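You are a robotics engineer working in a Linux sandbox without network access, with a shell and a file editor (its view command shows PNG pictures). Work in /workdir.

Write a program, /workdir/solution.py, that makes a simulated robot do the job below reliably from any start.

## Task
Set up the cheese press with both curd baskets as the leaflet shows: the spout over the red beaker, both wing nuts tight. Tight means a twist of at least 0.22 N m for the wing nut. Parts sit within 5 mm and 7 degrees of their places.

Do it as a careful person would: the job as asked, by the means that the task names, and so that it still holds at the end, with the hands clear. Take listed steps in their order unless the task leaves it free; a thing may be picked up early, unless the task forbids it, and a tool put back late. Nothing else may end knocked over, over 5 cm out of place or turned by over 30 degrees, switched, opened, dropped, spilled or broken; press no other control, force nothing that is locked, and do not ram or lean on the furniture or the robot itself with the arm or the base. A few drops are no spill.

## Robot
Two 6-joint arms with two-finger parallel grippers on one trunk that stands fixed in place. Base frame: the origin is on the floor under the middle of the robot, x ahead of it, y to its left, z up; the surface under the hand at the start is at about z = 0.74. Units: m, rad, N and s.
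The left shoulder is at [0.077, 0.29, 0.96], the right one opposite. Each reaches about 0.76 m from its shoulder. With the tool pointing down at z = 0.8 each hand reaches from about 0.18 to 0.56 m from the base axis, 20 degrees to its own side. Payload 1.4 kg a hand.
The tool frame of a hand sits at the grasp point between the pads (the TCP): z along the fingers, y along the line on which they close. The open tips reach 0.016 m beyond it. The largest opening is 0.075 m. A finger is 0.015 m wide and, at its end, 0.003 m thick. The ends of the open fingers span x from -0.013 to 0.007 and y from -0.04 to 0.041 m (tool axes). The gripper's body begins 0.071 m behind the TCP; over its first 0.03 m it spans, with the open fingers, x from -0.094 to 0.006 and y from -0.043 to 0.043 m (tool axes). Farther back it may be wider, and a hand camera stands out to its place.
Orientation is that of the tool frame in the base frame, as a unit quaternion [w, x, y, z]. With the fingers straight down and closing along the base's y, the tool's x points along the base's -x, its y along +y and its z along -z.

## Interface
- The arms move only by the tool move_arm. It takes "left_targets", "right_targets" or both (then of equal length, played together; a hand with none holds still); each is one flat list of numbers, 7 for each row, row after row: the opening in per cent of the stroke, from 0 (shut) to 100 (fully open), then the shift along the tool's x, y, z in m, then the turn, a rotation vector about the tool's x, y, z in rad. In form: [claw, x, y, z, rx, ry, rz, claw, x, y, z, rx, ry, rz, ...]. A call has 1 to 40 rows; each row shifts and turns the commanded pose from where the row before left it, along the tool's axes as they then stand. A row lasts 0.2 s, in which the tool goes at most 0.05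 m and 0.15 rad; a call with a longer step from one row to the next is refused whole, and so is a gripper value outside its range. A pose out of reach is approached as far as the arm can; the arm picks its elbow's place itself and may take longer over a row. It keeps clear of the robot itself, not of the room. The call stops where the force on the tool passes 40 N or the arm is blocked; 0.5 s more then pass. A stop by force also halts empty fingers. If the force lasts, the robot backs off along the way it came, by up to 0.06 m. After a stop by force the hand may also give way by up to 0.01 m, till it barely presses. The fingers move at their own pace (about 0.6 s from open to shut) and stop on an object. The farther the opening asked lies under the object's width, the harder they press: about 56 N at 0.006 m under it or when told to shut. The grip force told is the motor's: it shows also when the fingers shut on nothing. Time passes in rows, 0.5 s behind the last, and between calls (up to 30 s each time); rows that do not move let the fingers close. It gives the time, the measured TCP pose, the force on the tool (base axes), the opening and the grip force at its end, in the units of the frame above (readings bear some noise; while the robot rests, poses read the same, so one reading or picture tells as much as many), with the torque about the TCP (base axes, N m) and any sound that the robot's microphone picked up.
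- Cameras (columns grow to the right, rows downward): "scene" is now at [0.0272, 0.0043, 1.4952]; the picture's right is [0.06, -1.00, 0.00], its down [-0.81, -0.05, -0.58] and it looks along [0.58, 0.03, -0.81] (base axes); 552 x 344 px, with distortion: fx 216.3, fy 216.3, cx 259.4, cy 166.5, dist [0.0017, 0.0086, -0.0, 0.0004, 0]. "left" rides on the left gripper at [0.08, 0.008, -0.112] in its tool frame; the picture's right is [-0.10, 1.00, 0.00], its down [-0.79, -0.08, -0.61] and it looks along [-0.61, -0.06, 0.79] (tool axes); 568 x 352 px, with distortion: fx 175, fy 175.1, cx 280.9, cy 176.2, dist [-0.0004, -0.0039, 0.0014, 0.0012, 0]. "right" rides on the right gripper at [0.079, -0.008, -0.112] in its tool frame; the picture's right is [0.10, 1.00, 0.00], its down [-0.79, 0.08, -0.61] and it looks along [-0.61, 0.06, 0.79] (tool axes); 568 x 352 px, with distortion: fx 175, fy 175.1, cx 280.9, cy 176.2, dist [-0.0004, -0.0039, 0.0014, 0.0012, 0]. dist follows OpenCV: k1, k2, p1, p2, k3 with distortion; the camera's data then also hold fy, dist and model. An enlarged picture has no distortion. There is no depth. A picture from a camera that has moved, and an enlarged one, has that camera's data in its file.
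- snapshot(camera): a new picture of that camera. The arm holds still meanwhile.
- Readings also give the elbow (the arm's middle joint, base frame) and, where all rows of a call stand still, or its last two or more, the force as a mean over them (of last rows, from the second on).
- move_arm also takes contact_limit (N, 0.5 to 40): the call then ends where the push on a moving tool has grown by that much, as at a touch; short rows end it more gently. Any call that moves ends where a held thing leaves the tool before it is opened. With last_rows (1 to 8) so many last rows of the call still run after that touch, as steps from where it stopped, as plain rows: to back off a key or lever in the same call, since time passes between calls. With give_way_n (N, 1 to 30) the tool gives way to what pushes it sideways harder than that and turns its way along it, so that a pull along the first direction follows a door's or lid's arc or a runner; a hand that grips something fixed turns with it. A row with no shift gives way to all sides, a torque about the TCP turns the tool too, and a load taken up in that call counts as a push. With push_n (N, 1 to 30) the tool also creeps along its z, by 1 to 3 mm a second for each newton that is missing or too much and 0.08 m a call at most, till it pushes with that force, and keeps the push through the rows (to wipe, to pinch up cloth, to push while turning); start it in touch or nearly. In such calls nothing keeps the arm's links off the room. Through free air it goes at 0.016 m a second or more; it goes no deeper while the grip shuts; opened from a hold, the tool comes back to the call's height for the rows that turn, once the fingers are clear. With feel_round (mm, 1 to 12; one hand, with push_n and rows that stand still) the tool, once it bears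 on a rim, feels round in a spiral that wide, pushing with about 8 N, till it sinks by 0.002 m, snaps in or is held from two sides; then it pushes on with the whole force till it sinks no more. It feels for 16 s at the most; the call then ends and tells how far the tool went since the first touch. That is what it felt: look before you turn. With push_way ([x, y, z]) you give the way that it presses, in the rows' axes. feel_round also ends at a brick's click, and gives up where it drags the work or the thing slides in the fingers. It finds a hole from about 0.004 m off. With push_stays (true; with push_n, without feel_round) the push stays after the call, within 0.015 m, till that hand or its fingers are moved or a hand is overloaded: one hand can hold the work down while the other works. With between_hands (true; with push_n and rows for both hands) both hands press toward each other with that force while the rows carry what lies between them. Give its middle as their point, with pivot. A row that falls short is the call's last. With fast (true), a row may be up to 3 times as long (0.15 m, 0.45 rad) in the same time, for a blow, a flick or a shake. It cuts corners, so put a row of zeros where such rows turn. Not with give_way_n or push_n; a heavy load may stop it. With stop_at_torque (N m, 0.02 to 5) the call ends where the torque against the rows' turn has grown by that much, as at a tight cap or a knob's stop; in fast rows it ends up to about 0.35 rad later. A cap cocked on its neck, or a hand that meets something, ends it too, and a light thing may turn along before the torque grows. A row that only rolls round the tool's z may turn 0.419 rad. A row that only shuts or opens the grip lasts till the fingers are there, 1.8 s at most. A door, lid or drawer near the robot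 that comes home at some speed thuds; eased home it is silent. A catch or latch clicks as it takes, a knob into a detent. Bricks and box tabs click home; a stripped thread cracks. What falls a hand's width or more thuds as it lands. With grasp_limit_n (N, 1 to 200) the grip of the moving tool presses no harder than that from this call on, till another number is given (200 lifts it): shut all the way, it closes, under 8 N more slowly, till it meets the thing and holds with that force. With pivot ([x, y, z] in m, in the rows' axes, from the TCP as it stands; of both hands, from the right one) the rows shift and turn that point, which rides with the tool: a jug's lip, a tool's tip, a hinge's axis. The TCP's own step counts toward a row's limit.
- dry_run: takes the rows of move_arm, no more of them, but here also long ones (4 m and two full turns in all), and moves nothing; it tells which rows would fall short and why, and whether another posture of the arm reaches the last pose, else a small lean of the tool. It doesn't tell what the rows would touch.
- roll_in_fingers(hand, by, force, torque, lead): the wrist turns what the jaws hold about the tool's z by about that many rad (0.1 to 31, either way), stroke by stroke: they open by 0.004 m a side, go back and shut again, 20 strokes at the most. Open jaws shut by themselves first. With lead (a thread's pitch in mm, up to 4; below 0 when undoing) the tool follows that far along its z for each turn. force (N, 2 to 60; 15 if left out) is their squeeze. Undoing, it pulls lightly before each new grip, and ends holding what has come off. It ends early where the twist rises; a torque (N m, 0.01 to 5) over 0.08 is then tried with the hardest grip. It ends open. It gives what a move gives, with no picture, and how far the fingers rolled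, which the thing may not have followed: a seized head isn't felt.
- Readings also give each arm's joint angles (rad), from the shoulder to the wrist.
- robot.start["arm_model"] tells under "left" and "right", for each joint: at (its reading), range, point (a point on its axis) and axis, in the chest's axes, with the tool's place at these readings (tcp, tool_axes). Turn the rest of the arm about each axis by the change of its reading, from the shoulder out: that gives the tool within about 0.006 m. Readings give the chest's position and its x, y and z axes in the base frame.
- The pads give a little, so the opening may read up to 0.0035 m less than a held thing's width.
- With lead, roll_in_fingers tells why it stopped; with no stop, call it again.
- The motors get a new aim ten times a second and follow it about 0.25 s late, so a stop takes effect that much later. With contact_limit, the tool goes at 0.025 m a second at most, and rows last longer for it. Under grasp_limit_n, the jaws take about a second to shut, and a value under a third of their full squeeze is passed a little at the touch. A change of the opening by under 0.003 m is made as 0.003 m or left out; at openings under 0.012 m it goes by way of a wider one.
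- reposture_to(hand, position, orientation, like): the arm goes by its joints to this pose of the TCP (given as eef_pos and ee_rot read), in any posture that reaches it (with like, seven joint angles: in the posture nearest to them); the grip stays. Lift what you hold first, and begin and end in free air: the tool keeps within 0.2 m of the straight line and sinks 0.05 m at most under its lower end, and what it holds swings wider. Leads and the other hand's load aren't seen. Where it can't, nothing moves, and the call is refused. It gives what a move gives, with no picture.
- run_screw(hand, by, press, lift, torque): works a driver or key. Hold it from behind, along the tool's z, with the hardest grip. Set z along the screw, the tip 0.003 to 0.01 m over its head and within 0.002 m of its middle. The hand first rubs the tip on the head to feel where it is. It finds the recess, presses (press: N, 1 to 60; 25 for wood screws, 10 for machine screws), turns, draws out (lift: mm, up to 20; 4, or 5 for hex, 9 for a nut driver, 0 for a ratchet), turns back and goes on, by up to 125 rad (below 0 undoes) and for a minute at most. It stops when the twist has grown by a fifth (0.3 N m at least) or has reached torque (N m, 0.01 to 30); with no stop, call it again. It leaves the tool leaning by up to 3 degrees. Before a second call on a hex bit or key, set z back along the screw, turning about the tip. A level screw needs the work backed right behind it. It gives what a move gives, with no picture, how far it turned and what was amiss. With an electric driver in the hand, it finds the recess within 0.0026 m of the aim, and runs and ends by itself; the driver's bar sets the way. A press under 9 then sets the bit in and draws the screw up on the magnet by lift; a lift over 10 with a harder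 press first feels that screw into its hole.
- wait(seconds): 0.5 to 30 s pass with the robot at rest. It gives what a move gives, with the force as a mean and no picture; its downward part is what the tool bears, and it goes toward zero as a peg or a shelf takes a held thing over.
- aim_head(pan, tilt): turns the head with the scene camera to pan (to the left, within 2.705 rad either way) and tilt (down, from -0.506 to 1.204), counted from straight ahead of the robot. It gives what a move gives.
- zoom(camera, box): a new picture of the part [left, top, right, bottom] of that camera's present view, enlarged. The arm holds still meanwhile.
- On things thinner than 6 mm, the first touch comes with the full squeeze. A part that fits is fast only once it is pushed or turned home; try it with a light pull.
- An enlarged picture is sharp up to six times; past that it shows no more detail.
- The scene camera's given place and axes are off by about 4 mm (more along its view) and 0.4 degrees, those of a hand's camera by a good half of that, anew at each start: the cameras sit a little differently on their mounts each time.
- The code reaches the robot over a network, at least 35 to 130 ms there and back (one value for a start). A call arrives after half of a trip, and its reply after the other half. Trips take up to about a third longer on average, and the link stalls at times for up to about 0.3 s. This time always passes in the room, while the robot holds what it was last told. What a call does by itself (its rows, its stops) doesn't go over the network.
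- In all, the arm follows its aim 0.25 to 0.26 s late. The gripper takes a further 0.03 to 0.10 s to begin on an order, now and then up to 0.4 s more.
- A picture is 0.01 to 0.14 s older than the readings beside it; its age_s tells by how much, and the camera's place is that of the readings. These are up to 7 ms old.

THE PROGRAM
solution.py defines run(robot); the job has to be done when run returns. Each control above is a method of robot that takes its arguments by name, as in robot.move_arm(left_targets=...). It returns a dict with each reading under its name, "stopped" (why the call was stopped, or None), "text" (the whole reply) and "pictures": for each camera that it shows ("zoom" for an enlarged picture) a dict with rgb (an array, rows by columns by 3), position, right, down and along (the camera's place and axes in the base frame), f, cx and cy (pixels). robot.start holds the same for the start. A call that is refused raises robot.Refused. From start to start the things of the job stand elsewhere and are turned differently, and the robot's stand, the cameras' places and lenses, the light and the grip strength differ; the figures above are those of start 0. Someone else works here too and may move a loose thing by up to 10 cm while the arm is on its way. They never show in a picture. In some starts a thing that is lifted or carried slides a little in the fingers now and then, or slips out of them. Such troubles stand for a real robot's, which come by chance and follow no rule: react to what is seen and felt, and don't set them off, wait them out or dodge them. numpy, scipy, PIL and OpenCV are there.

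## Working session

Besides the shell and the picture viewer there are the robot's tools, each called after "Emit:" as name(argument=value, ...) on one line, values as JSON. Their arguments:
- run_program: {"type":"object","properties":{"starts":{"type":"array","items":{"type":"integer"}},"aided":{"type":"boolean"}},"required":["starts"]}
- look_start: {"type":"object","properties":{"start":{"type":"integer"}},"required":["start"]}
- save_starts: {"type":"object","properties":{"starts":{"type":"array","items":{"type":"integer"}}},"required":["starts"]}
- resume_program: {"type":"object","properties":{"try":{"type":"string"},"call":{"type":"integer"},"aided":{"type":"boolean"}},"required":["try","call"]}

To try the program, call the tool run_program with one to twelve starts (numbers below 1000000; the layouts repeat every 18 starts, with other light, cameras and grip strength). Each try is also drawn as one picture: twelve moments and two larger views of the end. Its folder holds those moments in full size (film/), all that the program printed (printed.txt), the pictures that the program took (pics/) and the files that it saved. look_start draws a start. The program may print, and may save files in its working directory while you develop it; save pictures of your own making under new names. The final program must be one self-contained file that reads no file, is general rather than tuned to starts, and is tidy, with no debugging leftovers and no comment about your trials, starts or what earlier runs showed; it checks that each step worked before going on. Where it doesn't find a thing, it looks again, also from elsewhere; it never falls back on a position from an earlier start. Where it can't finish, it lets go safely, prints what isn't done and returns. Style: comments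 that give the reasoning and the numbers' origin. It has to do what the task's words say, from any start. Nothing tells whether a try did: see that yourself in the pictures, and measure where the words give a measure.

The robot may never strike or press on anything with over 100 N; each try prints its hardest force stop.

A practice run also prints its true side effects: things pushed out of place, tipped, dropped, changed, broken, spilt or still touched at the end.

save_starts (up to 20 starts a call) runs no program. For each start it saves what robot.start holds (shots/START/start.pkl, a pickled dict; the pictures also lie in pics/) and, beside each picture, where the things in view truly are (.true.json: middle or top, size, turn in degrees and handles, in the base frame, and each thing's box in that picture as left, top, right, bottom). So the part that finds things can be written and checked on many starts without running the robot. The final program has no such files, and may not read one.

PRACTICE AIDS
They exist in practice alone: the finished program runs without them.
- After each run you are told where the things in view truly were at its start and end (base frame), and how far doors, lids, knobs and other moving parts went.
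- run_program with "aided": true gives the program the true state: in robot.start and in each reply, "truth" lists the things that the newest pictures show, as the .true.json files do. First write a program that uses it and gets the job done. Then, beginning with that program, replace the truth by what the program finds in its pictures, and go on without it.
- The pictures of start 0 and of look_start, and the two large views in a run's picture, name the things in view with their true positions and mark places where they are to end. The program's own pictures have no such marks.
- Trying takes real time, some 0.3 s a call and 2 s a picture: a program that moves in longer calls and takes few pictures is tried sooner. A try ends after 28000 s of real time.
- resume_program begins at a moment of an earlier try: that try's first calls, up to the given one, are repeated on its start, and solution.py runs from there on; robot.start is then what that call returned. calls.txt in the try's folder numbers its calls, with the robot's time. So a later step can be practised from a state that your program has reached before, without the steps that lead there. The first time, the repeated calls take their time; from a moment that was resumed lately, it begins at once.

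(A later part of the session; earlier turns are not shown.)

```bash
cd /workdir && sed -n 520,780p src/s9_job.py
```

```text
                arm.held = None
            if arm.way:
                with suppress(Trouble):
                    if not arm.held:    # opened wide, fingers inside a part would take it along
                        arm.grip(min(arm.width + 16 * MM, arm.way.pinch.opening))
                    arm.glide(aloft(arm.pose(), HOVER))
            if arm.held:
                self.put_away(arm)
            arm.way = None
        for arm in self.arms:
            self.park(arm)

    def recover(self):
        """Checks on everything that is in view, and searches for what is not where it was."""
        self.clear_hands()
        for thing in self.things[1:]:
            if thing is self.suspect and thing.parent is not self.press:
                self.lose(thing)
            elif (thing is self.suspect or thing.parent is not self.press) and (
                    self.outline(self.scene, thing)[1] > 0.5 and thing.model is not LEAFLET
                    and not self.sees(self.scene, thing)):
                self.lose(thing)
        thing = self.suspect
        for seat in self.seats:     # a part that was lost near its seat may well sit in it
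            if (thing in self.missing and seat.model is thing.model and seat.part in (None, thing)
                    and (not seat.on or seat.on.part)
                    and length((thing.last - seat.pose())[:3, 3]) < 0.09):
                turns = np.arange(6 if thing.model is NUT else 1) * np.pi / 6
                self.seek(thing, self.press, seat.pose() @ spin(Z, turns), 2, 4, 4, 10)
        self.survey(thing)


# ---------------------------------------------------------------------------- the job

REACH = 0.55    # farther from both shoulders than this, a hand cannot swing round a rod
PULL = 0.035    # the press is drawn nearer by this much at most, well within the task's 5 cm


class Job(Porter):

    def __init__(self, robot):
        super().__init__(robot)
        self.press, self.ground = self.missing[0], None
        self.suspect = None     # the part last handled
        self.twists = [0.12]    # what the motors read while a nut runs free
        self.ghosts = [Thing(self.belief, model, np.eye(4)) for model in (PRESS, STACK)]
        self.seats = []

        def seat(model, x, y, z, entry, **options):
            self.seats.append(Seat(model, self.press, shift([x * MM, y * MM, z * MM]), entry,
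                                   **options))
            return self.seats[-1]

        # The leaflet's order.  The heights add up from the parts' sizes.
        seat(BEAKER, 0, RING_Y, PLINTH, 24)     # it sinks 5 mm beside the pedestal
        below = seat(TRAY, 0, 0, PEDESTAL, 7)
        for model, z, entry, play in ((BASKET, 62, 14, 3), (FOLLOWER, 90, 24, 0.5),
                                      (PLATE, 115, 7, 0.3), (BASKET, 126, 14, 3),
                                      (FOLLOWER, 154, 24, 0.5)):
            below = seat(model, 0, 0, z, entry, on=below, play=play)
        self.bar = seat(BAR, 0, 0, 186, 37, rods=(-ROD_X, ROD_X))
        for x in (-ROD_X, ROD_X):   # the fingers reach below a washer, so it slides the last bit
            seat(WASHER, x, 0, 204, 19, on=self.bar, drop=7, rods=[x], tips=(0, -10, 10, -20, 20))
        # A rod's top 11 mm have no thread.
        self.nuts = [seat(NUT, x, 0, 212, 11, on=self.bar, rods=[x], spins=range(0, 180, 15))
                     for x in (-ROD_X, ROD_X)]
        self.undone = [f'the {seat.model.name} is not in place' for seat in self.seats]
        self.undone.append('the wing nuts are not tight')

    def insist(self, step, *arguments):
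        """Does a step; after a trouble it sorts things out and begins that step anew."""
        for self.troubles in range(10):
            try:
                if self.troubles:
                    self.recover()
                return step(*arguments)
            except (Trouble, self.robot.Refused, np.linalg.LinAlgError) as trouble:
                print(f'Trouble: {trouble}.')
        raise Trouble('ten tries have failed')

    def work(self):
        self.unfold()
        self.insist(self.get_ready)
        # The far nut comes first, as the hand passes close over the near rod to turn it.
        self.nuts.sort(key=lambda seat: -seat.pose()[0, 3])
        for seat in self.seats[:-2]:
            for nut in self.all(NUT):
                self.insist(self.make_way, nut)
            if seat is self.bar:
                self.insist(self.draw_near, self.press.pose()[:3, 3].copy())
            self.insist(self.fill, seat)
            self.undone.pop(0)
        # Each nut is run down before the next is tightened, so that the bar comes down level.
        self.insist(self.screw, self.nuts[0], False)
        self.undone.pop(0)
        self.insist(self.screw, self.nuts[1], True)
        self.undone.pop(0)
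        for seat in 3 * self.nuts:
            if self.insist(self.screw, seat, True) < 60 * DEG:
                break
        self.undone.pop(0)
        self.inspect()

    def inspect(self):
        """A last look at the beaker and the spout; the stack itself is clamped by now."""
        self.clear_hands()
        for seat in self.seats[:2]:
            seat.part.loosen(seat.part.rests(1, 1))
            score, seat.slack = self.look(self.scene, [seat.part])[0], 5 * MM
            if score is not None and score < FOUND or not seat.holds(seat.part):
                self.undone.append(f'the {seat.model.name} is not seen in its place')

    def get_ready(self):
        self.look(self.scene, [self.table])
        self.search(self.scene, 3)
        if self.press in self.missing:
            raise Trouble('the press is not found')
        for arm in self.arms:
            self.calibrate(arm)
        self.survey()
        self.ground = np.array([thing.pose()[:3, 3] for thing in self.things
                                if thing.model not in (CHASSIS, LEAFLET)])

    def fill(self, seat):
        """Brings a part to the seat, by way of the table where one grasp will not do."""
        taken = [other.part for other in self.seats if other is not seat]
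        for _ in range(7):
            parts = [part for part in self.all(seat.model) if part not in taken]
            there = [part for part in parts if part.parent is self.press]
            if there and seat.holds(there[0]):
                seat.part = there[0]
                return
            if there:   # each new grasp may shift what is below, so less is asked of the next try
                seat.slack = max(seat.slack, min(seat.slack + 1.2 * MM, 4.7 * MM))
            # The part last handled goes first, as it may have fallen onto another.
            last = [part for part in parts if part is self.suspect]
            self.move(*self.plan(there or last or parts, seat))
        raise Trouble(f'the {seat.model.name} does not stay in its place')

    def pull(self):
        """The arm that is to draw the press nearer, and the shift: none if both rods are near."""
        ways = [min([(arm, (arm.foot - seat.pose())[:3, 3] * [1, 1, 0]) for arm in self.arms],
                    key=lambda way: length(way[1])) for seat in self.nuts]
        arm, way = max(ways, key=lambda way: length(way[1]))
        return arm, way / length(way) * PULL * (length(way) > REACH)

    def make_way(self, nut):
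        """Sets a nut aside if the finished stack would shut it in."""
        for ghost in self.ghosts:
            ghost.local = shift(self.pull()[1]) @ self.press.pose()
        with self.imagining(self.ghosts):
            shut_in = Station(self, nut, nut.level()).least() > 2 * HAND_OVER
        if shut_in and (self.station(nut).least() < np.inf or self.rough_way(nut)):
            self.move(*self.plan([nut], self.nuts[0], self.ghosts))

    def draw_near(self, origin):
        """Pulls the press nearer by a rod, held so low that it slides and does not tip."""
        arm, pull = self.pull()
        if not pull.any() or length(self.press.pose()[:3, 3] - origin) > PULL / 4:
            return
        grips = shift([(x * MM, 0, z * MM) for x in (-ROD_X, ROD_X) for z in (75, 90, 105)])
        tools = (self.press.pose() @ grips[:, None, None]
                 @ spin(Z, np.arange(0, 360, 10) * DEG)[:, None]
                 @ spin(Y, np.array([-60, -67, -74]) * DEG) @ DOWN @ rise(-5 * MM))
        tools = tools.reshape(-1, 4, 4)
        costs = sum(hand_costs(self, arm, poses, 0.03, ignore, 0) for poses, ignore in (
            (tools, None), (tools @ rise(-0.04), None), (shift(pull) @ tools, self.press)))
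        if costs.min() == np.inf:
            return
        grip = inverse(self.press.pose()) @ tools[costs.argmin()]
        self.park(self.other(arm))
        arm.opening = 0.03
        self.travel(arm, self.press.pose() @ grip @ rise(-0.04))
        if not self.sees(arm.camera, self.press):
            raise Trouble('the press is not where it was')
        arm.settle(self.press.pose() @ grip, within=1 * MM)
        start = arm.pose()
        try:
            arm.grip(0, grasp_limit_n=200)
            # The soft arm stretches by a few centimetres before the press follows.
            for share in np.arange(0.15, 2.5, 0.15):
                arm.glide(shift(share * pull) @ start, 3 * MM)
                if (arm.pose() - start)[:3, 3] @ pull > 0.9 * PULL ** 2:
                    break
        finally:
            moved = shift((arm.pose() - start)[:3, 3])
            arm.glide(moved @ start)
            arm.grip(0.03)
            arm.glide(moved @ start @ rise(-0.04))
        # It has turned about the rod by some degrees as it trailed.
        rod = shift([np.sign(grip[0, 3]) * ROD_X * MM, 0, 0])
        turns = rod @ spin(Z, np.arange(-12, 13, 4) * DEG) @ inverse(rod)
        poses = moved @ self.press.pose() @ turns
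        self.press.loosen(self.press.rests(4, 2))
        if not (self.suppose(self.scene, self.press, poses) and self.sees(arm.camera, self.press)):
            raise Trouble('the press is not seen after the pull')

    def screw(self, seat, tight):
        """Sets a nut on and turns it down to its washer, or till it is tight; returns how far."""
        self.fill(seat)
        nut, bar = seat.part, self.bar.part
        self.suspect = nut
        swing = max((Swing(self, arm, nut) for arm in self.arms),
                    key=lambda swing: swing.span - swing.cost / 2)
        arm, total, fast = swing.arm, 0, False
        if swing.span < 90 * DEG:
            raise Trouble('neither hand can swing round the wing nut')

        def height():
            """Finds the wings; returns how far the nut is above its washer.

            Under one nut alone the bar gives way and tilts, so a level bar's height counts too.
            """
            nut.loosen(np.diag(sigmas(0.1, 0.3, 0.1, 10) ** 2))
            bar.loosen(bar.doubts(0.2, 0.15, 0.1, 0.1))
            self.press.loosen(self.press.rests(0.5, 0.3))
            turns = nut.local @ spin(Z, np.arange(6) * np.pi / 6)
            if not self.suppose(arm.camera, nut, turns, [bar, self.press]):
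                raise Trouble('the wing nut is not seen on its rod')
            over_bar = inverse(np.array([bar.local, self.bar.place])) @ nut.local
            return over_bar[:, 2, 3].min() - BAR.height - WASHER.height

        self.park(self.other(arm))
        arm.opening = STRADDLE
        self.travel(arm, swing.clear())
        height()
        arm.settle(swing.clear(), within=1.5 * MM)
        try:
            swing.enter()
            for _ in range(70):     # 7 mm of thread are 35 of the shortest strokes
                above = height()
                if fast and above < 2.5 * MM or not tight and above < 0.5 * MM:
                    return total
                # The stop comes about a millimetre after the washer is touched.
                step = 6 if above < 1 * MM else 25 if above < 2.5 * MM else 180
                turned, fast = swing.stroke(step * DEG, 5 * MM * (above > 5 * MM), self.twists)
                total += turned
            raise Trouble('the wing nut does not come down')
        finally:
            arm.grip(STRADDLE)
            arm.glide(swing.clear())


def run(robot):
    job = Job(robot)
    try:
        job.work()
    except Exception as trouble:    # whatever it is, the hands still have to let go
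        print(f'Given up: {trouble}.')
    for _ in range(3):
        with suppress(Trouble, robot.Refused):
            job.clear_hands()
    print('Not done: ' + '; '.join(job.undone) + '.' if job.undone else 'The press is set up.')
```

```bash
cd /workdir && cat src/s4_arm.py
```

```text
# ---------------------------------------------------------------------------- arms
# Links and ranges are those of robot.start["arm_model"], counted alike for both arms, and with
# the third, fourth and fifth joint at zero when the forearm is level and the tool points down.

UPPER_ARM, FOREARM, FOREARM_KINK, WRIST_DROP, SHOULDER_OUT = 0.264, 0.245, 0.06, 0.074, 0.02
DOWN = spin(Y, np.pi)
WRIST_TO_TOOL = shift([-0.044, 0, -0.1663]) @ DOWN
LINKS = shift([[0, 0, 0], [SHOULDER_OUT, 0, 0], [0, 0, UPPER_ARM], [FOREARM, 0, FOREARM_KINK],
               [0, 0, -WRIST_DROP], [0, 0, 0]])
AXES = (Z, Y, Y, Y, X, Z)
# The elbow is straight at -1.33.  Beyond -0.9 it gains under 1 cm of reach, but the tool jumps.
LOWEST = np.array([-2.58, -1.535, -0.9, -3.106, -1.535, -2.059])
HIGHEST = np.array([2.58, 2.059, 1.483, -0.035, 1.535, 2.059])
LEVERS = np.array([0.45, 0.45, 0.35, 0.2, 0.17, 0.08])     # the hand's way per radian, roughly
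STIFFNESS = np.array([90, 90, 90, 10, 10, 10])      # N m per radian, from pressing on the table
STROKE = 0.075


def link_poses(foot, joints):
    """The six links' poses and the tool's, for one set of joint angles or many."""
    poses = [foot]
    for index, (link, axis) in enumerate(zip(LINKS, AXES)):
        poses.append(poses[-1] @ link @ spin(axis, joints[..., index]))
    return poses[1:] + [poses[-1] @ WRIST_TO_TOOL]


def joints_for(foot, tool):
    """The joint angles for tool poses; out of reach, the elbow comes out straight."""
    wrist = inverse(foot) @ tool @ inverse(WRIST_TO_TOOL)
    swing = np.arctan2(wrist[..., 1, 3], wrist[..., 0, 3])
    wrist = spin(Z, -swing) @ wrist
    pitch = np.arctan2(wrist[..., 0, 2], wrist[..., 2, 2])
    side = -np.arcsin(np.clip(wrist[..., 1, 2], -1, 1))
    roll = heading(spin(X, -side) @ spin(Y, -pitch) @ wrist)
    out = wrist[..., 0, 3] - SHOULDER_OUT + WRIST_DROP * np.sin(pitch)
    up = wrist[..., 2, 3] + WRIST_DROP * np.cos(pitch)
    span, forearm = np.hypot(out, up), np.hypot(FOREARM, FOREARM_KINK)
    cosine = (UPPER_ARM ** 2 + span ** 2 - forearm ** 2) / (2 * UPPER_ARM * span)
    shoulder = np.arctan2(out, up) - np.arccos(np.clip(cosine, -1, 1))
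    slope = np.arctan2(FOREARM_KINK, FOREARM) - np.arctan2(
        up - UPPER_ARM * np.cos(shoulder), out - UPPER_ARM * np.sin(shoulder))
    return np.stack([swing, shoulder, slope - shoulder, pitch - slope, side, roll], -1)


def leeway(joints):
    """How far the joints are from the ends of their ranges; negative beyond them."""
    return np.minimum(joints - LOWEST, HIGHEST - joints).min(-1)


def travel_cost(start, end):
    return length((end - start) * LEVERS)


def sag_pattern(joints):
    """How gravity's bending of the joints varies with the posture, for five unknown amounts."""
    slope = joints[..., 1] + joints[..., 2]
    pitch = slope + joints[..., 3]
    pattern = np.zeros(joints.shape + (5,))
    pattern[..., 1, 0] = np.sin(joints[..., 1])
    pattern[..., 1, 1] = pattern[..., 2, 2] = np.cos(slope)
    pattern[..., 3, 3] = np.sin(pitch)
    pattern[..., 4, 4] = np.sin(joints[..., 4]) * np.cos(pitch)
    return pattern


def finger_balls():
    """Balls (x, y, z, radius) that fill the finger on the +y side when the hand is shut.

    In pictures the finger is a wedge: one edge straight at x = 7 mm, the other slanting.  Its
    inner face draws back by 3 degrees, so that the tips touch first.
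    """
    balls = []
    for z in (14.5, 9, 3, -5, -14, -25, -37, -50, -62):
        radius = np.interp(z, [-55, -14, 16], [24, 6.5, 3]) / 2
        back = np.interp(z, [-56, -45, -30, -5, 16], [-94, -66, -47, -24, -8]) + radius
        count = int((7 - radius - back) / (5 + radius)) + 2
        balls += [(x, radius + (16 - z) / 19, z, radius)
                  for x in np.linspace(back, 7 - radius, count)]
    return np.array(balls) * MM


FINGER = finger_balls()
# The gripper's body, its motor, the camera's stalk and the camera, in the tool's axes.
PALM = np.array([(x, y, -80, 17) for x in (-80, -56, -32, -8) for y in (-30, 0, 30)]
                + [(-44, 0, z, 33) for z in (-110, -140)]
                + [(x, 0, -128, 9) for x in (0, 20, 40, 60)]
                + [(89, y, -124, 17) for y in (-7, 7)]) * MM
# Wrist, forearm and upper arm, by the number of the link that they ride on.  The shoulder can
# hide things but not hit them, so its balls are apart.
LIMBS = [(3, np.array([(0, 0, -74, 40), (65, 0, -70, 42), (40, 0, -20, 38)]) * MM),
         (2, np.array([(x, 0, 55, 45) for x in (40, 90, 140, 195, 245)]) * MM),
         (1, np.array([(0, 0, z, 50) for z in (198, 264)]) * MM)]
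SHOULDER = [(1, np.array([(0, 0, z, 55) for z in (0, 66, 132)]) * MM)]
# The fingertips' corners in the tool's axes, and the middle of the pads just behind them.
TIP_CORNERS = np.array([(7, 0, 16), (-8, 0, 16)]) * MM
PAD = np.array([0, 0, 9]) * MM
PLAY = np.array([1.5, 1.5, 1.5, 2.5, 2.5, 2.5]) * 1e-3   # backlash and flex, per joint
MOST_LEAD = sigmas(8, 6, 1, 1)      # friction holds the tool this far off at most


def hand_balls(width):
    finger = FINGER + [0, width / 2, 0, 0]
    return np.concatenate([finger, finger * [1, -1, 1, 1], PALM])


class Arm:
    """One arm: what its readings mean, and how to move it.

    The true joint angles are the readings plus an offset, sag and play; the foot is off too.
    All poses that go in and out are true ones.
    """

    def __init__(self, robot, belief, side):
        self.robot, self.belief, self.side = robot, belief, side
        self.sign = 1 if side == 'left' else -1
        self.foot = shift([0.06, 0.3 * self.sign, 0.96])
        self.errors = np.zeros(20)
        self.offset, self.sag, self.foot_error, self.play = np.split(self.errors, [6, 11, 14])
        self.slots = belief.enrol(self, np.r_[[1 * DEG] * 3, [3.5 * DEG] * 3, [0.004] * 5,
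                                              [12 * MM] * 3, PLAY])
        self.joints = None
        self.read(robot.start)
        self.command = self.reading     # the pose last commanded, in the readings' terms
        self.lead = np.zeros(6)         # a step added to the tool's aim, to make up for friction
        self.opening = self.width
        self.held = None                # the part in the fingers
        self.way = None                 # how the last part was to be taken, till the hand is clear

    @contextmanager
    def as_if_at(self, joints):
        here, self.joints = self.joints, joints
        yield
        self.joints = here

    def read(self, reply):
        w, x, y, z = reply[self.side + '_ee_rot']
        reading = shift(reply[self.side + '_eef_pos'])
        reading[:3, :3] = Rotation.from_quat([x, y, z, w]).as_matrix()
        self.width = reply[self.side + '_width']
        self.squeeze = reply[self.side + '_grasp_force']
        self.wrench = np.r_[reply[self.side + '_force'], reply[self.side + '_moment']]
        self.posture = reply[self.side + '_joint angles']
        self.stand_at(reading)

    def stand_at(self, reading):
        """Takes a new reading.  What is known of the play is lost over about a radian's travel."""
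        joints = joints_for(self.foot, reading)
        if self.joints is not None:
            keep = np.exp(-length(joints - self.joints))
            self.play *= keep
            self.belief.fade(slice(self.slots.stop - 6, self.slots.stop), keep,
                             np.diag(PLAY ** 2 * (1 - keep ** 2)))
        self.reading, self.joints = reading, joints

    def bend(self, joints):
        return self.offset + self.play + sag_pattern(joints) @ self.sag

    def links(self, joints):
        return link_poses(shift(self.foot_error) @ self.foot, joints + self.bend(joints))

    def solve(self, tool):
        """The joint readings at which the tool truly has these poses."""
        joints = joints_for(shift(self.foot_error) @ self.foot, tool)
        return joints - self.bend(joints - self.offset)

    def pose(self):
        return self.links(self.joints)[-1]

    def jacobian(self):
        screws = np.stack([adjoint(link)[:, 3 + axis]
                           for link, axis in zip(self.links(self.joints), AXES)], 1)
        jacobian = np.zeros((6, len(self.belief.cov)))
        jacobian[:, self.slots] = np.hstack([screws, screws @ sag_pattern(self.joints),
                                             np.eye(6, 3), screws])
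        return jacobian

    def correct(self, step):
        self.errors += step

    def balls(self, joints, width, limbs=LIMBS):
        """Centres and radii of the balls that fill the hand and the arm."""
        links = self.links(joints)
        groups = [(links[-1], hand_balls(width))] + [(links[i], balls) for i, balls in limbs]
        return (np.concatenate([carry(pose, balls[:, :3]) for pose, balls in groups], -2),
                np.concatenate([balls[:, 3] for _, balls in groups]))

    def own_room(self, joints, width):
        """The hand's clearance from the plate and the upper arm, as the robot reckons it.

        The robot goes by its readings here, and stops short of a pose that has none.
        """
        links, balls = link_poses(self.foot, joints), hand_balls(width)
        centres = carry(links[-1], balls[:, :3])
        plate = CHASSIS.distance(centres.reshape(-1, 3) - [0, 0, TABLE]).reshape(-1, len(balls))
        local = carry(inverse(links[1]), centres)
        upper_arm = length(local - local.clip(0, [0, 0, UPPER_ARM])) - 0.05
        return (np.minimum(plate, upper_arm) - balls[:, 3]).min(1)

    def droop(self, joints):
        """How far the soft joints yield to the weight of what the hand holds."""
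        if not self.held:
            return 0
        *links, tool = self.links(joints)
        load = carry(tool @ self.held.local, self.held.model.middle)
        levers = [np.cross(link[..., :3, axis], load - link[..., :3, 3])[..., 2]
                  for link, axis in zip(links, AXES)]
        return -9.81 * self.held.model.mass * np.stack(levers, -1) / STIFFNESS

    def led(self, poses, sign=1):
        """The poses with the lead added: its shift in the base's axes, its turn in their own."""
        return shift(sign * self.lead[:3]) @ poses @ nudge(np.r_[0, 0, 0, sign * self.lead[3:]])

    def send(self, joints, **options):
        """Plays these joint readings as rows.  To be stopped or to fall short is a trouble."""
        joints = np.asarray(joints)
        poses = self.led(link_poses(self.foot, joints - self.droop(joints))[-1])
        for first in range(0, len(poses), 40):
            part = poses[first:first + 40]
            steps = gap(np.concatenate([[self.command], part[:-1]]), part)
            rows = np.insert(steps, 0, 100 * np.clip(self.opening / STROKE, 0, 1), 1)
            reply = self.robot.move_arm(**{self.side + '_targets': rows.ravel().tolist()},
                                        **options)
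            self.command = part[-1]
            self.read(reply)
            stop = reply['stopped'] or 'out of reach' in reply['text'] and 'short of its aim'
            if stop:
                # After a stop the rows count on from where the tool is.  A call that only fell
                # short does not tell where its command has ended, so that is set.
                self.command, self.lead[:] = self.reading, 0
                if not reply['stopped'] and leeway(self.joints) > 0.01:
                    self.restate()
                kind = Slip if 'left the tool' in stop else Trouble
                raise kind(f'the {self.side} arm was {stop}')

    def restate(self):
        """Gives the command outright.

        Rows only add to it, and near a joint's limit the robot trims it without telling.
        """
        x, y, z, w = Rotation.from_matrix(self.command[:3, :3]).as_quat().tolist()
        with suppress(self.robot.Refused):
            reply = self.robot.reposture_to(hand=self.side, position=self.command[:3, 3].tolist(),
                                            orientation=[w, x, y, z], like=self.posture)
            self.read(reply)
            if reply['stopped']:
                self.command = self.reading

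    def aim(self):
        """The joint readings that were last asked for."""
        joints = joints_for(self.foot, self.led(self.command, -1))
        return joints + self.droop(joints + self.droop(joints))

    def follow(self, path, stride):
        """Moves through joint readings, with at most stride (one value a leg) to a row."""
        path = np.concatenate([[self.aim()], path])
        tools = link_poses(self.foot, path)[-1]
        legs = gap(tools[:-1], tools[1:])
        rows = np.maximum(length(legs[:, :3]) / stride, length(legs[:, 3:]) / np.minimum(
            0.12, 10 * np.asarray(stride)))
        clock = np.r_[0, np.cumsum(rows + 1e-9)]
        ticks = np.linspace(0, clock[-1], int(clock[-1]) + 2)[1:]
        self.send(np.stack([np.interp(ticks, clock, angles) for angles in path.T], 1))

    def reach(self, tools):
        """Like solve, for poses that the arm is to take now."""
        joints = self.solve(tools)
        lowest = LOWEST - [0, 0, 0.25, 0, 0, 0]     # the elbow itself can go straighter
        if np.any(joints < lowest - 0.02) or np.any(joints > HIGHEST + 0.02):
            raise Trouble(f'the {self.side} arm cannot reach that far')
        return joints

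    def sweep(self, tools, stride):
        """Moves the tool through these poses."""
        self.follow(self.reach(tools), stride)

    def glide(self, tool, stride=8 * MM):
        """Moves the tool in a straight line."""
        start = self.links(self.aim())[-1]
        step = gap(start, tool)
        count = int(length(step[:3]) / 0.01 + length(step[3:]) / 0.05) + 1
        self.sweep(start @ nudge(np.outer(np.arange(1, count + 1) / count, step)), stride)

    def miss(self, tool, point):
        """From where the point (tool axes) is to where it would be with the tool at this pose."""
        return carry(tool, point) - carry(self.pose(), point)

    def steer(self, tool, point, onward=0.0, free=False):
        """One step of aiming past friction: takes up most of the miss.

        Except in free air the height is left alone, so that the aim does not wind up against
        what bears the tool.
        """
        level = rise(0 if free else self.miss(tool, point)[2]) @ self.pose()
        self.lead += 0.7 * np.r_[(tool - level)[:3, 3], gap(level, tool)[3:]]
        self.lead = self.lead.clip(-MOST_LEAD, MOST_LEAD)
        self.send([self.solve(rise(onward) @ tool)])

    def settle(self, tool, point=PAD, within=0.5 * MM, tries=6):
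        """Moves to the pose and steers till the point is over its place, at about its height."""
        self.glide(tool)
        for _ in range(tries):
            miss, turn = self.miss(tool, point), length(gap(self.pose(), tool)[3:])
            off_height = abs(miss[2]) > within + 1.5 * MM
            if length(miss[:2]) < within and turn < 15 * within and not off_height:
                break
            self.steer(tool, point, free=off_height)
        if length(self.miss(tool, point)) > 12 * MM:    # friction alone leaves under 10 mm
            raise Trouble(f'something holds the {self.side} hand back')

    def lower(self, tool, point=PAD, stride=3 * MM, push=4 * MM, guided=False):
        """Sinks to the pose unless something bears the tool first; returns the height left.

        The tool is steered on the way, unless the work itself guides it.  It is borne when it
        stalls although the aim has gone on by push (0.75 N a millimetre) beyond the 3 mm that
        friction lets it trail.  From rest, friction may hold it for 8 mm more.
        """
        aim = carry(self.links(self.aim())[-1], point)[2] - carry(tool, point)[2]
        above = -self.miss(tool, point)[2]
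        stalled = 0 if guided else -8 * MM
        while above > 0.5 * MM and (stalled < push or above - aim < 3 * MM + push):
            step = np.clip(above, 1.5 * MM, stride)
            if guided:
                self.send([self.solve(rise(aim - step) @ tool)])
            else:
                self.steer(rise(aim) @ tool, point, -step)
            aim, before, above = aim - step, above, -self.miss(tool, point)[2]
            stalled = stalled + step if before - above < 0.4 * step else 0
        return above

    def grip(self, opening, **options):
        """Opens or shuts the fingers where they are, and waits for them."""
        self.opening = opening
        try:
            self.send([self.aim()] * 2, **options)
        except Trouble:     # the call has ended early, but the arm is at ease now
            self.send([self.aim()] * 2, **options)
```

```bash
cd /workdir && cat src/s7_grasps.py src/s8_swing.py
```

```text
# ---------------------------------------------------------------------------- grasps
# A tool that points straight down reaches only 0.37 m at the rods' height, so every pinch comes
# in many leans about its closing line, which stays level.

LEANS = np.r_[-50:30:10, 30:61:5] * DEG
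HOVER = 0.04    # the hand comes and goes by this much straight up


def aloft(tool, height):
    """The tool raised; right at the shoulder plate it also comes forward, clear of its edge."""
    forward = max(height - 0.02, 0) / 2 * (tool[..., 0, 3] < 0.195)
    return rise(height) @ shift(np.multiply.outer(forward, [1, 0, 0])) @ tool


def toppled(thing, pose):
    """Whether its wall would curve over the fingers' way down, so that they come along its axis."""
    return thing.model in TOPPLED and tilt(pose) > 30 * DEG


class Pinch:
    """A family of grasps on one kind of part, as tool poses in the part's axes.

    tools has one row for each turn that leaves the part looking the same, so a part taken by
    one entry of a column may be set down by any other.  widths (mm) bound the opening that
    tells of a good hold.  A scraping pinch first sets the fingertips on the table.  A rough one
    leaves it to chance how the part comes to lie in the fingers.
    """

    def __init__(self, model, tools, symmetry, widths, opening, force=200, burden=0, scrapes=False,
                 rough=False):
        self.widths, self.opening = np.multiply(widths, MM), opening * MM
        self.force, self.burden, self.scrapes, self.rough = force, burden, scrapes or rough, rough
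        balls = hand_balls(self.opening)
        tools = tools.reshape(-1, 4, 4)
        free = [(model.distance(carry(tool, balls[:, :3])) - balls[:, 3]).min() > 1 * MM
                for tool in tools]
        self.turns = spin(Z, np.arange(symmetry) * 2 * np.pi / symmetry)[:, None]
        self.tools = self.turns @ tools[free]

    def fits(self, width):
        return self.widths[0] < width < self.widths[1]


def pinches_at(places, floor, headings=(0,)):
    """Tool poses over the places (mm), with the fingers' lowest corner at the floor's height."""
    leaning = spin(Y, -LEANS) @ DOWN @ shift(-PAD)
    leaning = rise(floor * MM - carry(leaning, TIP_CORNERS)[..., 2].min(1)) @ leaning
    places = shift([(x * MM, y * MM, 0) for x, y in places])
    return places[:, None, None] @ spin(Z, np.multiply(headings, DEG))[:, None] @ leaning


def rim_pinch(model, radius, floor, symmetry=36, **options):
    tools = pinches_at([(0, radius)], floor, (0, 180))
    if symmetry == 1:
        tools = spin(Z, np.arange(0, 360, 10) * DEG)[:, None, None, None] @ tools
    return Pinch(model, tools, symmetry, (0.3, 8), 18, **options)


def all_round(height, line, overlap):
    """Tool poses all round a closing line at this height (mm) on the nut's axis.

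    The fingertips reach by overlap (mm) beyond that line.  A nut that lies is pinched near
    whichever corner of the fingertips is then the lower one.
    """
    tools = rise(height * MM) @ line @ spin(Y, np.arange(0, 360, 5) * DEG)[:, None]
    lower = tools[..., 1, 0] * np.sign(tools[..., 1, 2])    # the sine of the lean
    return tools @ shift(np.multiply.outer(np.interp(lower, [-0.3, 0, 0.3], [2, 0, -4]),
                                           [MM, 0, 0]) - [0, 0, (16 - overlap) * MM])


ACROSS_WINGS, ALONG_THREAD = spin(Z, np.pi / 2), spin(X, np.array([[[90]], [[-90]]]) * DEG)
PINCHES = {
    BEAKER: [Pinch(BEAKER, pinches_at([(0, 0)], 16), 36, (39, 47), 60, force=15),
             rim_pinch(BEAKER, 21, 22, force=15, burden=0.5),
             Pinch(BEAKER, rise(17 * MM) @ spin(Y, np.r_[40:120:15, -40:-120:-15] * DEG)
                   @ shift(-PAD), 36, (39, 47), 60, force=15, burden=2)],    # for when it lies
    TRAY: [rim_pinch(TRAY, 53.7, 7, symmetry=1)],
    PLATE: [rim_pinch(PLATE, 53.7, 14)],
    BASKET: [rim_pinch(BASKET, 46, 36)],
    FOLLOWER: [Pinch(FOLLOWER, pinches_at([(0, 0)], 15), 36, (37, 46), 58)],
    BAR: [Pinch(BAR, pinches_at([(-x, 0), (x, 0)], 4), 2, (30, 37), 52, burden=(x / 45) ** 2)
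          for x in (5, 20, 40, 60)],
    WASHER: [Pinch(WASHER, pinches_at([(0, 0)], -4), 36, (18, 26), 36, force=25),
             Pinch(WASHER, pinches_at([(0, 0)], 1.5), 36, (18, 26), 36, force=25, burden=3,
                   scrapes=True)],
    NUT: [Pinch(NUT, all_round(15.5, ACROSS_WINGS, 10), 2, (38, 47), 58, force=35),
          Pinch(NUT, all_round(15.5, ACROSS_WINGS, 5.5), 2, (38, 47), 58, force=35, burden=1),
          Pinch(NUT, all_round(14, ACROSS_WINGS, 3), 2, (38, 47), 58, force=35, burden=4),
          Pinch(NUT, all_round(10, ALONG_THREAD, 5.5), 2, (8, 24), 42, force=35, burden=2)]}
# For a small part that none of these reaches: from any side, and if need be with less overlap.
ROUGH = {model: [Pinch(model, pinches_at({(-aside, 0), (aside, 0)}, model.core[2] / MM - depth), 24,
                       (2, 47), opening, force=35, burden=aside / 2 + 7 - depth, rough=True)
                 for aside, depth in product((0, 6), (7, 4, 1.5))]
         for model, opening in ((NUT, 58), (WASHER, 38))}


def hand_room(world, arm, joints, opening, ignore, caution):
    """The hand's clearance from all but one thing; negative where it would touch the table."""
    centres, radii = arm.balls(joints, opening)
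    # The fingertips are placed to a millimetre; parts farther from them need more room.
    radii = radii + caution * np.r_[(0.016 - hand_balls(0)[:, 2]) / 20, [0.01] * 10].clip(0, 0.01)
    room = np.full(len(joints), -1.0)
    above = (centres[..., 2] - radii).min(1) > TABLE
    room[above] = world.clearance(centres[above], radii,
                                  [thing for thing in world.things if thing is not ignore])
    # The robot checks the commanded pose, which leads the tool by some millimetres.
    own = arm.own_room(joints[room > 0], opening) - (3 + 6 * caution) * MM
    room[room > 0] = np.minimum(room[room > 0], own)
    return room


def hand_costs(world, arm, tools, opening, ignore, hover, caution=1):
    """How awkward each tool pose is, by reach, room, lean and view; infinite if it will not do."""
    shape, tools = tools.shape[:-2], tools.reshape(-1, 4, 4)
    costs = np.full(len(tools), np.inf)
    joints = arm.solve(np.stack([aloft(tools, height) for height in sorted({0, hover / 2, hover})]))
    slack, room = leeway(joints).min(0), np.full(len(tools), FAR)
    fit = np.flatnonzero(slack > 0.04 * caution)
    for level in joints:
        room[fit] = np.minimum(room[fit],
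                               hand_room(world, arm, level[fit], opening, ignore, caution))
        fit = fit[room[fit] > 1 * MM]
    lean = np.arccos(-tools[fit, 2, 2].clip(-1, 1))
    eyes = carry(aloft(tools[fit], hover / 2), arm.camera.local[:3, 3])
    blind = CHASSIS.hides(tools[fit, :3, 3] - [0.01, 0, TABLE], eyes - [0.01, 0, TABLE])
    costs[fit] = (0.06 / slack[fit] + 3 * MM / room[fit] + lean ** 2
                  + 0.3 * (tools[fit, 2, 0] > 0.1) + 3 * blind)
    return costs.reshape(shape)


def best_tools(world, arm, thing, pose, tools, opening, hover=HOVER, caution=1, tips=(0,),
               spins=(0,)):
    """With the part at this pose: the cost of the best entry in each column, and that entry.

    The part may also be tipped about the closing line by any of the tips, and turned about its
    own axis by any of the spins (degrees).
    """
    tips = np.multiply(tips, DEG)[:, None, None]
    tipping = nudge(tips[..., None] * tools[..., :3, 1] @ np.eye(3, 6, 3))
    tools = spin(Z, np.multiply(spins, DEG))[:, None, None, None] @ tipping @ tools
    costs = hand_costs(world, arm, pose @ tools, opening, thing, hover, caution) + 10 * tips ** 2
    if toppled(thing, pose):
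        costs += hand_costs(world, arm, pose @ rise(HOVER) @ tools, opening, thing, 0, caution) / 4
    costs = costs.reshape(-1, costs.shape[-1])
    best = costs.argmin(0), np.arange(costs.shape[1])
    return costs[best], tools.reshape(*costs.shape, 4, 4)[best]


class Station:
    """A pose of a part, with the best grasp of each column there, for both arms."""

    def __init__(self, world, thing, pose, burden=0, pinches=PINCHES, **freedom):
        self.costs, self.tools = {}, {}
        for key in product(world.arms, pinches[thing.model]):
            arm, pinch = key
            costs, self.tools[key] = best_tools(world, arm, thing, pose, pinch.tools, pinch.opening,
                                                **freedom)
            # After a trouble, chance has a say, so that the same grasp is not tried forever.
            whim = world.troubles * (RANDOM.random() + RANDOM.random(len(costs)) / 2) / 2
            self.costs[key] = costs + (pinch.burden + burden) / 2 + whim

    def least(self):
        return min(costs.min() for costs in self.costs.values())


class Carry:
    """The cheapest grasp that takes a part from one station to another."""

    def __init__(self, start, end):
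        totals = {key: start.costs[key] + end.costs[key] for key in start.costs}
        key = self.arm, self.pinch = min(totals, key=lambda key: totals[key].min())
        column = totals[key].argmin()
        self.cost, self.tool = totals[key][column], start.tools[key][column]


HAND_OVER = 4   # the cost of one more grasp, on the scale of hand_costs


def next_station(start, spots, end, toll):
    """The cost of the cheapest way from start to end by any of the spots, and its next station.

    The way without any spot costs a toll.
    """
    stations = [start, *spots, end]
    costs = np.array([np.concatenate(list(station.costs.values())) for station in stations])
    legs = np.array([(row + costs).min(1) for row in costs]) + HAND_OVER
    legs[-1, 0] += toll
    total, before = dijkstra(legs, indices=len(stations) - 1, return_predecessors=True)
    return total[0], stations[max(before[0], 0)]




# ---------------------------------------------------------------------------- wing nuts
# The hand straddles the nut with its closing line level, shuts, and swings clockwise about the rod.
# It holds the nut by the wings' tips, or by the hub with the wings between the fingers.  At any
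# other angle the shutting fingers would wedge the nut round, and with a tight nut the whole press.

PITCH = 1.25 * MM   # of an M8 thread
STRADDLE = 58 * MM
NOTCH = 5 * DEG     # a swing is planned in such steps
# The twist (N m) beyond that of free running at which the nut is tight.  It is about twice what
# the task asks, as the motors tell it only roughly; the press turns on the table at about 1.
TIGHT = 0.42


class Swing:
    """One hand's swing about a nut.

    Far from the shoulder the wrist's ranges allow it only if the lean changes on the way.
    """

    def __init__(self, world, arm, nut):
        self.arm, self.nut = arm, nut
        bearing = np.arctan2(*(nut.pose() - arm.foot)[1::-1, 3])
        headings, leans = bearing - np.arange(-30, 31) * NOTCH, np.arange(17) * NOTCH
        tools = self.poses(headings[:, None], leans)
        costs = hand_costs(world, arm, tools, STRADDLE, nut, 0)
        costs[arm.solve(tools)[..., 2] < -0.72] = np.inf    # a swing overshoots at the elbow
        changes = np.abs(np.subtract.outer(leans, leans)) / NOTCH
        tolls = np.where(changes < 2.5, 0.05 * changes ** 2, np.inf)
        best, paths = (0, []), [(0, [])] * len(leans)
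        for row, gains in enumerate(1 - costs / 10):
            offers = np.array([worth for worth, _ in paths]) - tolls
            paths = [(offer.max() + gain, paths[offer.argmax()][1] + [(row, column)])
                     if gain > -np.inf else (0, [])
                     for column, (offer, gain) in enumerate(zip(offers, gains))]
            best = max(best, *paths)
        rows, columns = np.array(best[1] or [(0, 0)]).T
        # From 100 degrees on, two strokes make half a turn, so only the best 110 are used.
        count = min(len(rows), 23)
        window = np.convolve(costs[rows, columns], np.ones(count), 'valid')
        kept = slice(window.argmin(), window.argmin() + count)
        self.start, self.leans = headings[rows[kept][0]], leans[columns[kept]]
        self.span, self.cost = (count - 1) * NOTCH, window.min() / count
        self.swung = self.span / 2

    def poses(self, headings, leans):
        """Tool poses with the fingers' lowest corner 3 mm over the washer, centred on the hub."""
        beyond = np.interp(leans, np.array([0, 30, 45, 65, 90]) * DEG, [-7.5, -3, 1, 8, 12])
        above = np.interp(leans, np.array([60, 90]) * DEG, [3, 7])
        return (shift(self.nut.pose()[:3, 3]) @ spin(Z, headings)
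                @ shift(np.stack([beyond, 0 * beyond, above], -1) * MM)
                @ spin(Y, -leans) @ DOWN @ shift(-TIP_CORNERS[0]))

    def tool(self, swung):
        """The tool's pose (or poses) after it has swung so far."""
        return self.poses(self.start - swung,
                          np.interp(swung, np.arange(len(self.leans)) * NOTCH, self.leans))

    def move(self, end, sink=0):
        swung = np.linspace(self.swung, end, int(abs(end - self.swung) / NOTCH) + 2)[1:]
        self.swung = end
        self.arm.sweep(rise(-sink) @ self.tool(swung), 12 * MM)

    def enter(self):
        """Centres the open fingers round the nut; they clear its wings by 7 mm."""
        self.arm.settle(self.tool(self.swung), within=1 * MM)
        if length(self.arm.miss(self.tool(self.swung), PAD)) > 7 * MM:
            raise Trouble('a finger is caught on the wing nut')

    def clear(self):
        """The tool's pose when it is drawn back from the nut."""
        return self.tool(self.swung) @ rise(-0.03)

    def bite(self):
        """Swings back as far as a hold can be had, and shuts.  Returns the wings' play there.

        The tips hold with the wings -6 to 5 degrees ahead of the closing line.  The hub holds
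        from 75 to 102 degrees; under load the wings then fall back to 66, against the fingers.
        """
        ahead = (self.start + np.pi / 2 - heading(self.nut.pose()) + 6 * DEG) % np.pi - 6 * DEG
        by_tips = ahead < 75 * DEG
        self.move(max(0, ahead - (5 if by_tips else 102) * DEG))
        self.enter()
        self.arm.grip(0, grasp_limit_n=200)
        if self.arm.width < 1.5 * MM:
            raise Trouble('the fingers missed the wing nut on its rod')
        return 0 if by_tips else ahead - self.swung - 66 * DEG

    def stroke(self, step, sink, twists):
        """Turns the nut on, feeling after each step.  Returns how far, and whether it is tight.

        The hand aims lower by sink, to keep a nut down till its thread has taken.
        twists gathers the readings, most of which are those of free running.  At its stop the
        nut and the wrist together yield a degree for 0.08 N m.
        """
        arm, play = self.arm, self.bite()
        first, width, twist, strained = self.swung, arm.width, 0, 0
        with suppress(Slip):
            if sink:
                self.move(first, sink)
            # The limit on strained steps is for a press that turns before the twist is reached.
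            while self.swung < self.span and twist < TIGHT and strained < play + 16 * DEG:
                size = step if twist < TIGHT / 3 else 2 * DEG
                self.move(min(self.span, self.swung + size), sink)
                twist = arm.wrench[5] - np.median(twists)
                twists.append(arm.wrench[5])
                strained = strained + size if twist > TIGHT / 2 else 0
        tight = abs(arm.width - width) < 3 * MM and (
            twist > TIGHT or twist > 0.7 * TIGHT and strained > play + 16 * DEG)
        turned = self.swung - first
        arm.grip(STRADDLE)
        self.nut.local = self.nut.local @ rise(-PITCH * turned / (2 * np.pi))
        self.move(self.span / 2)
        arm.restate()
        return turned, tight
```

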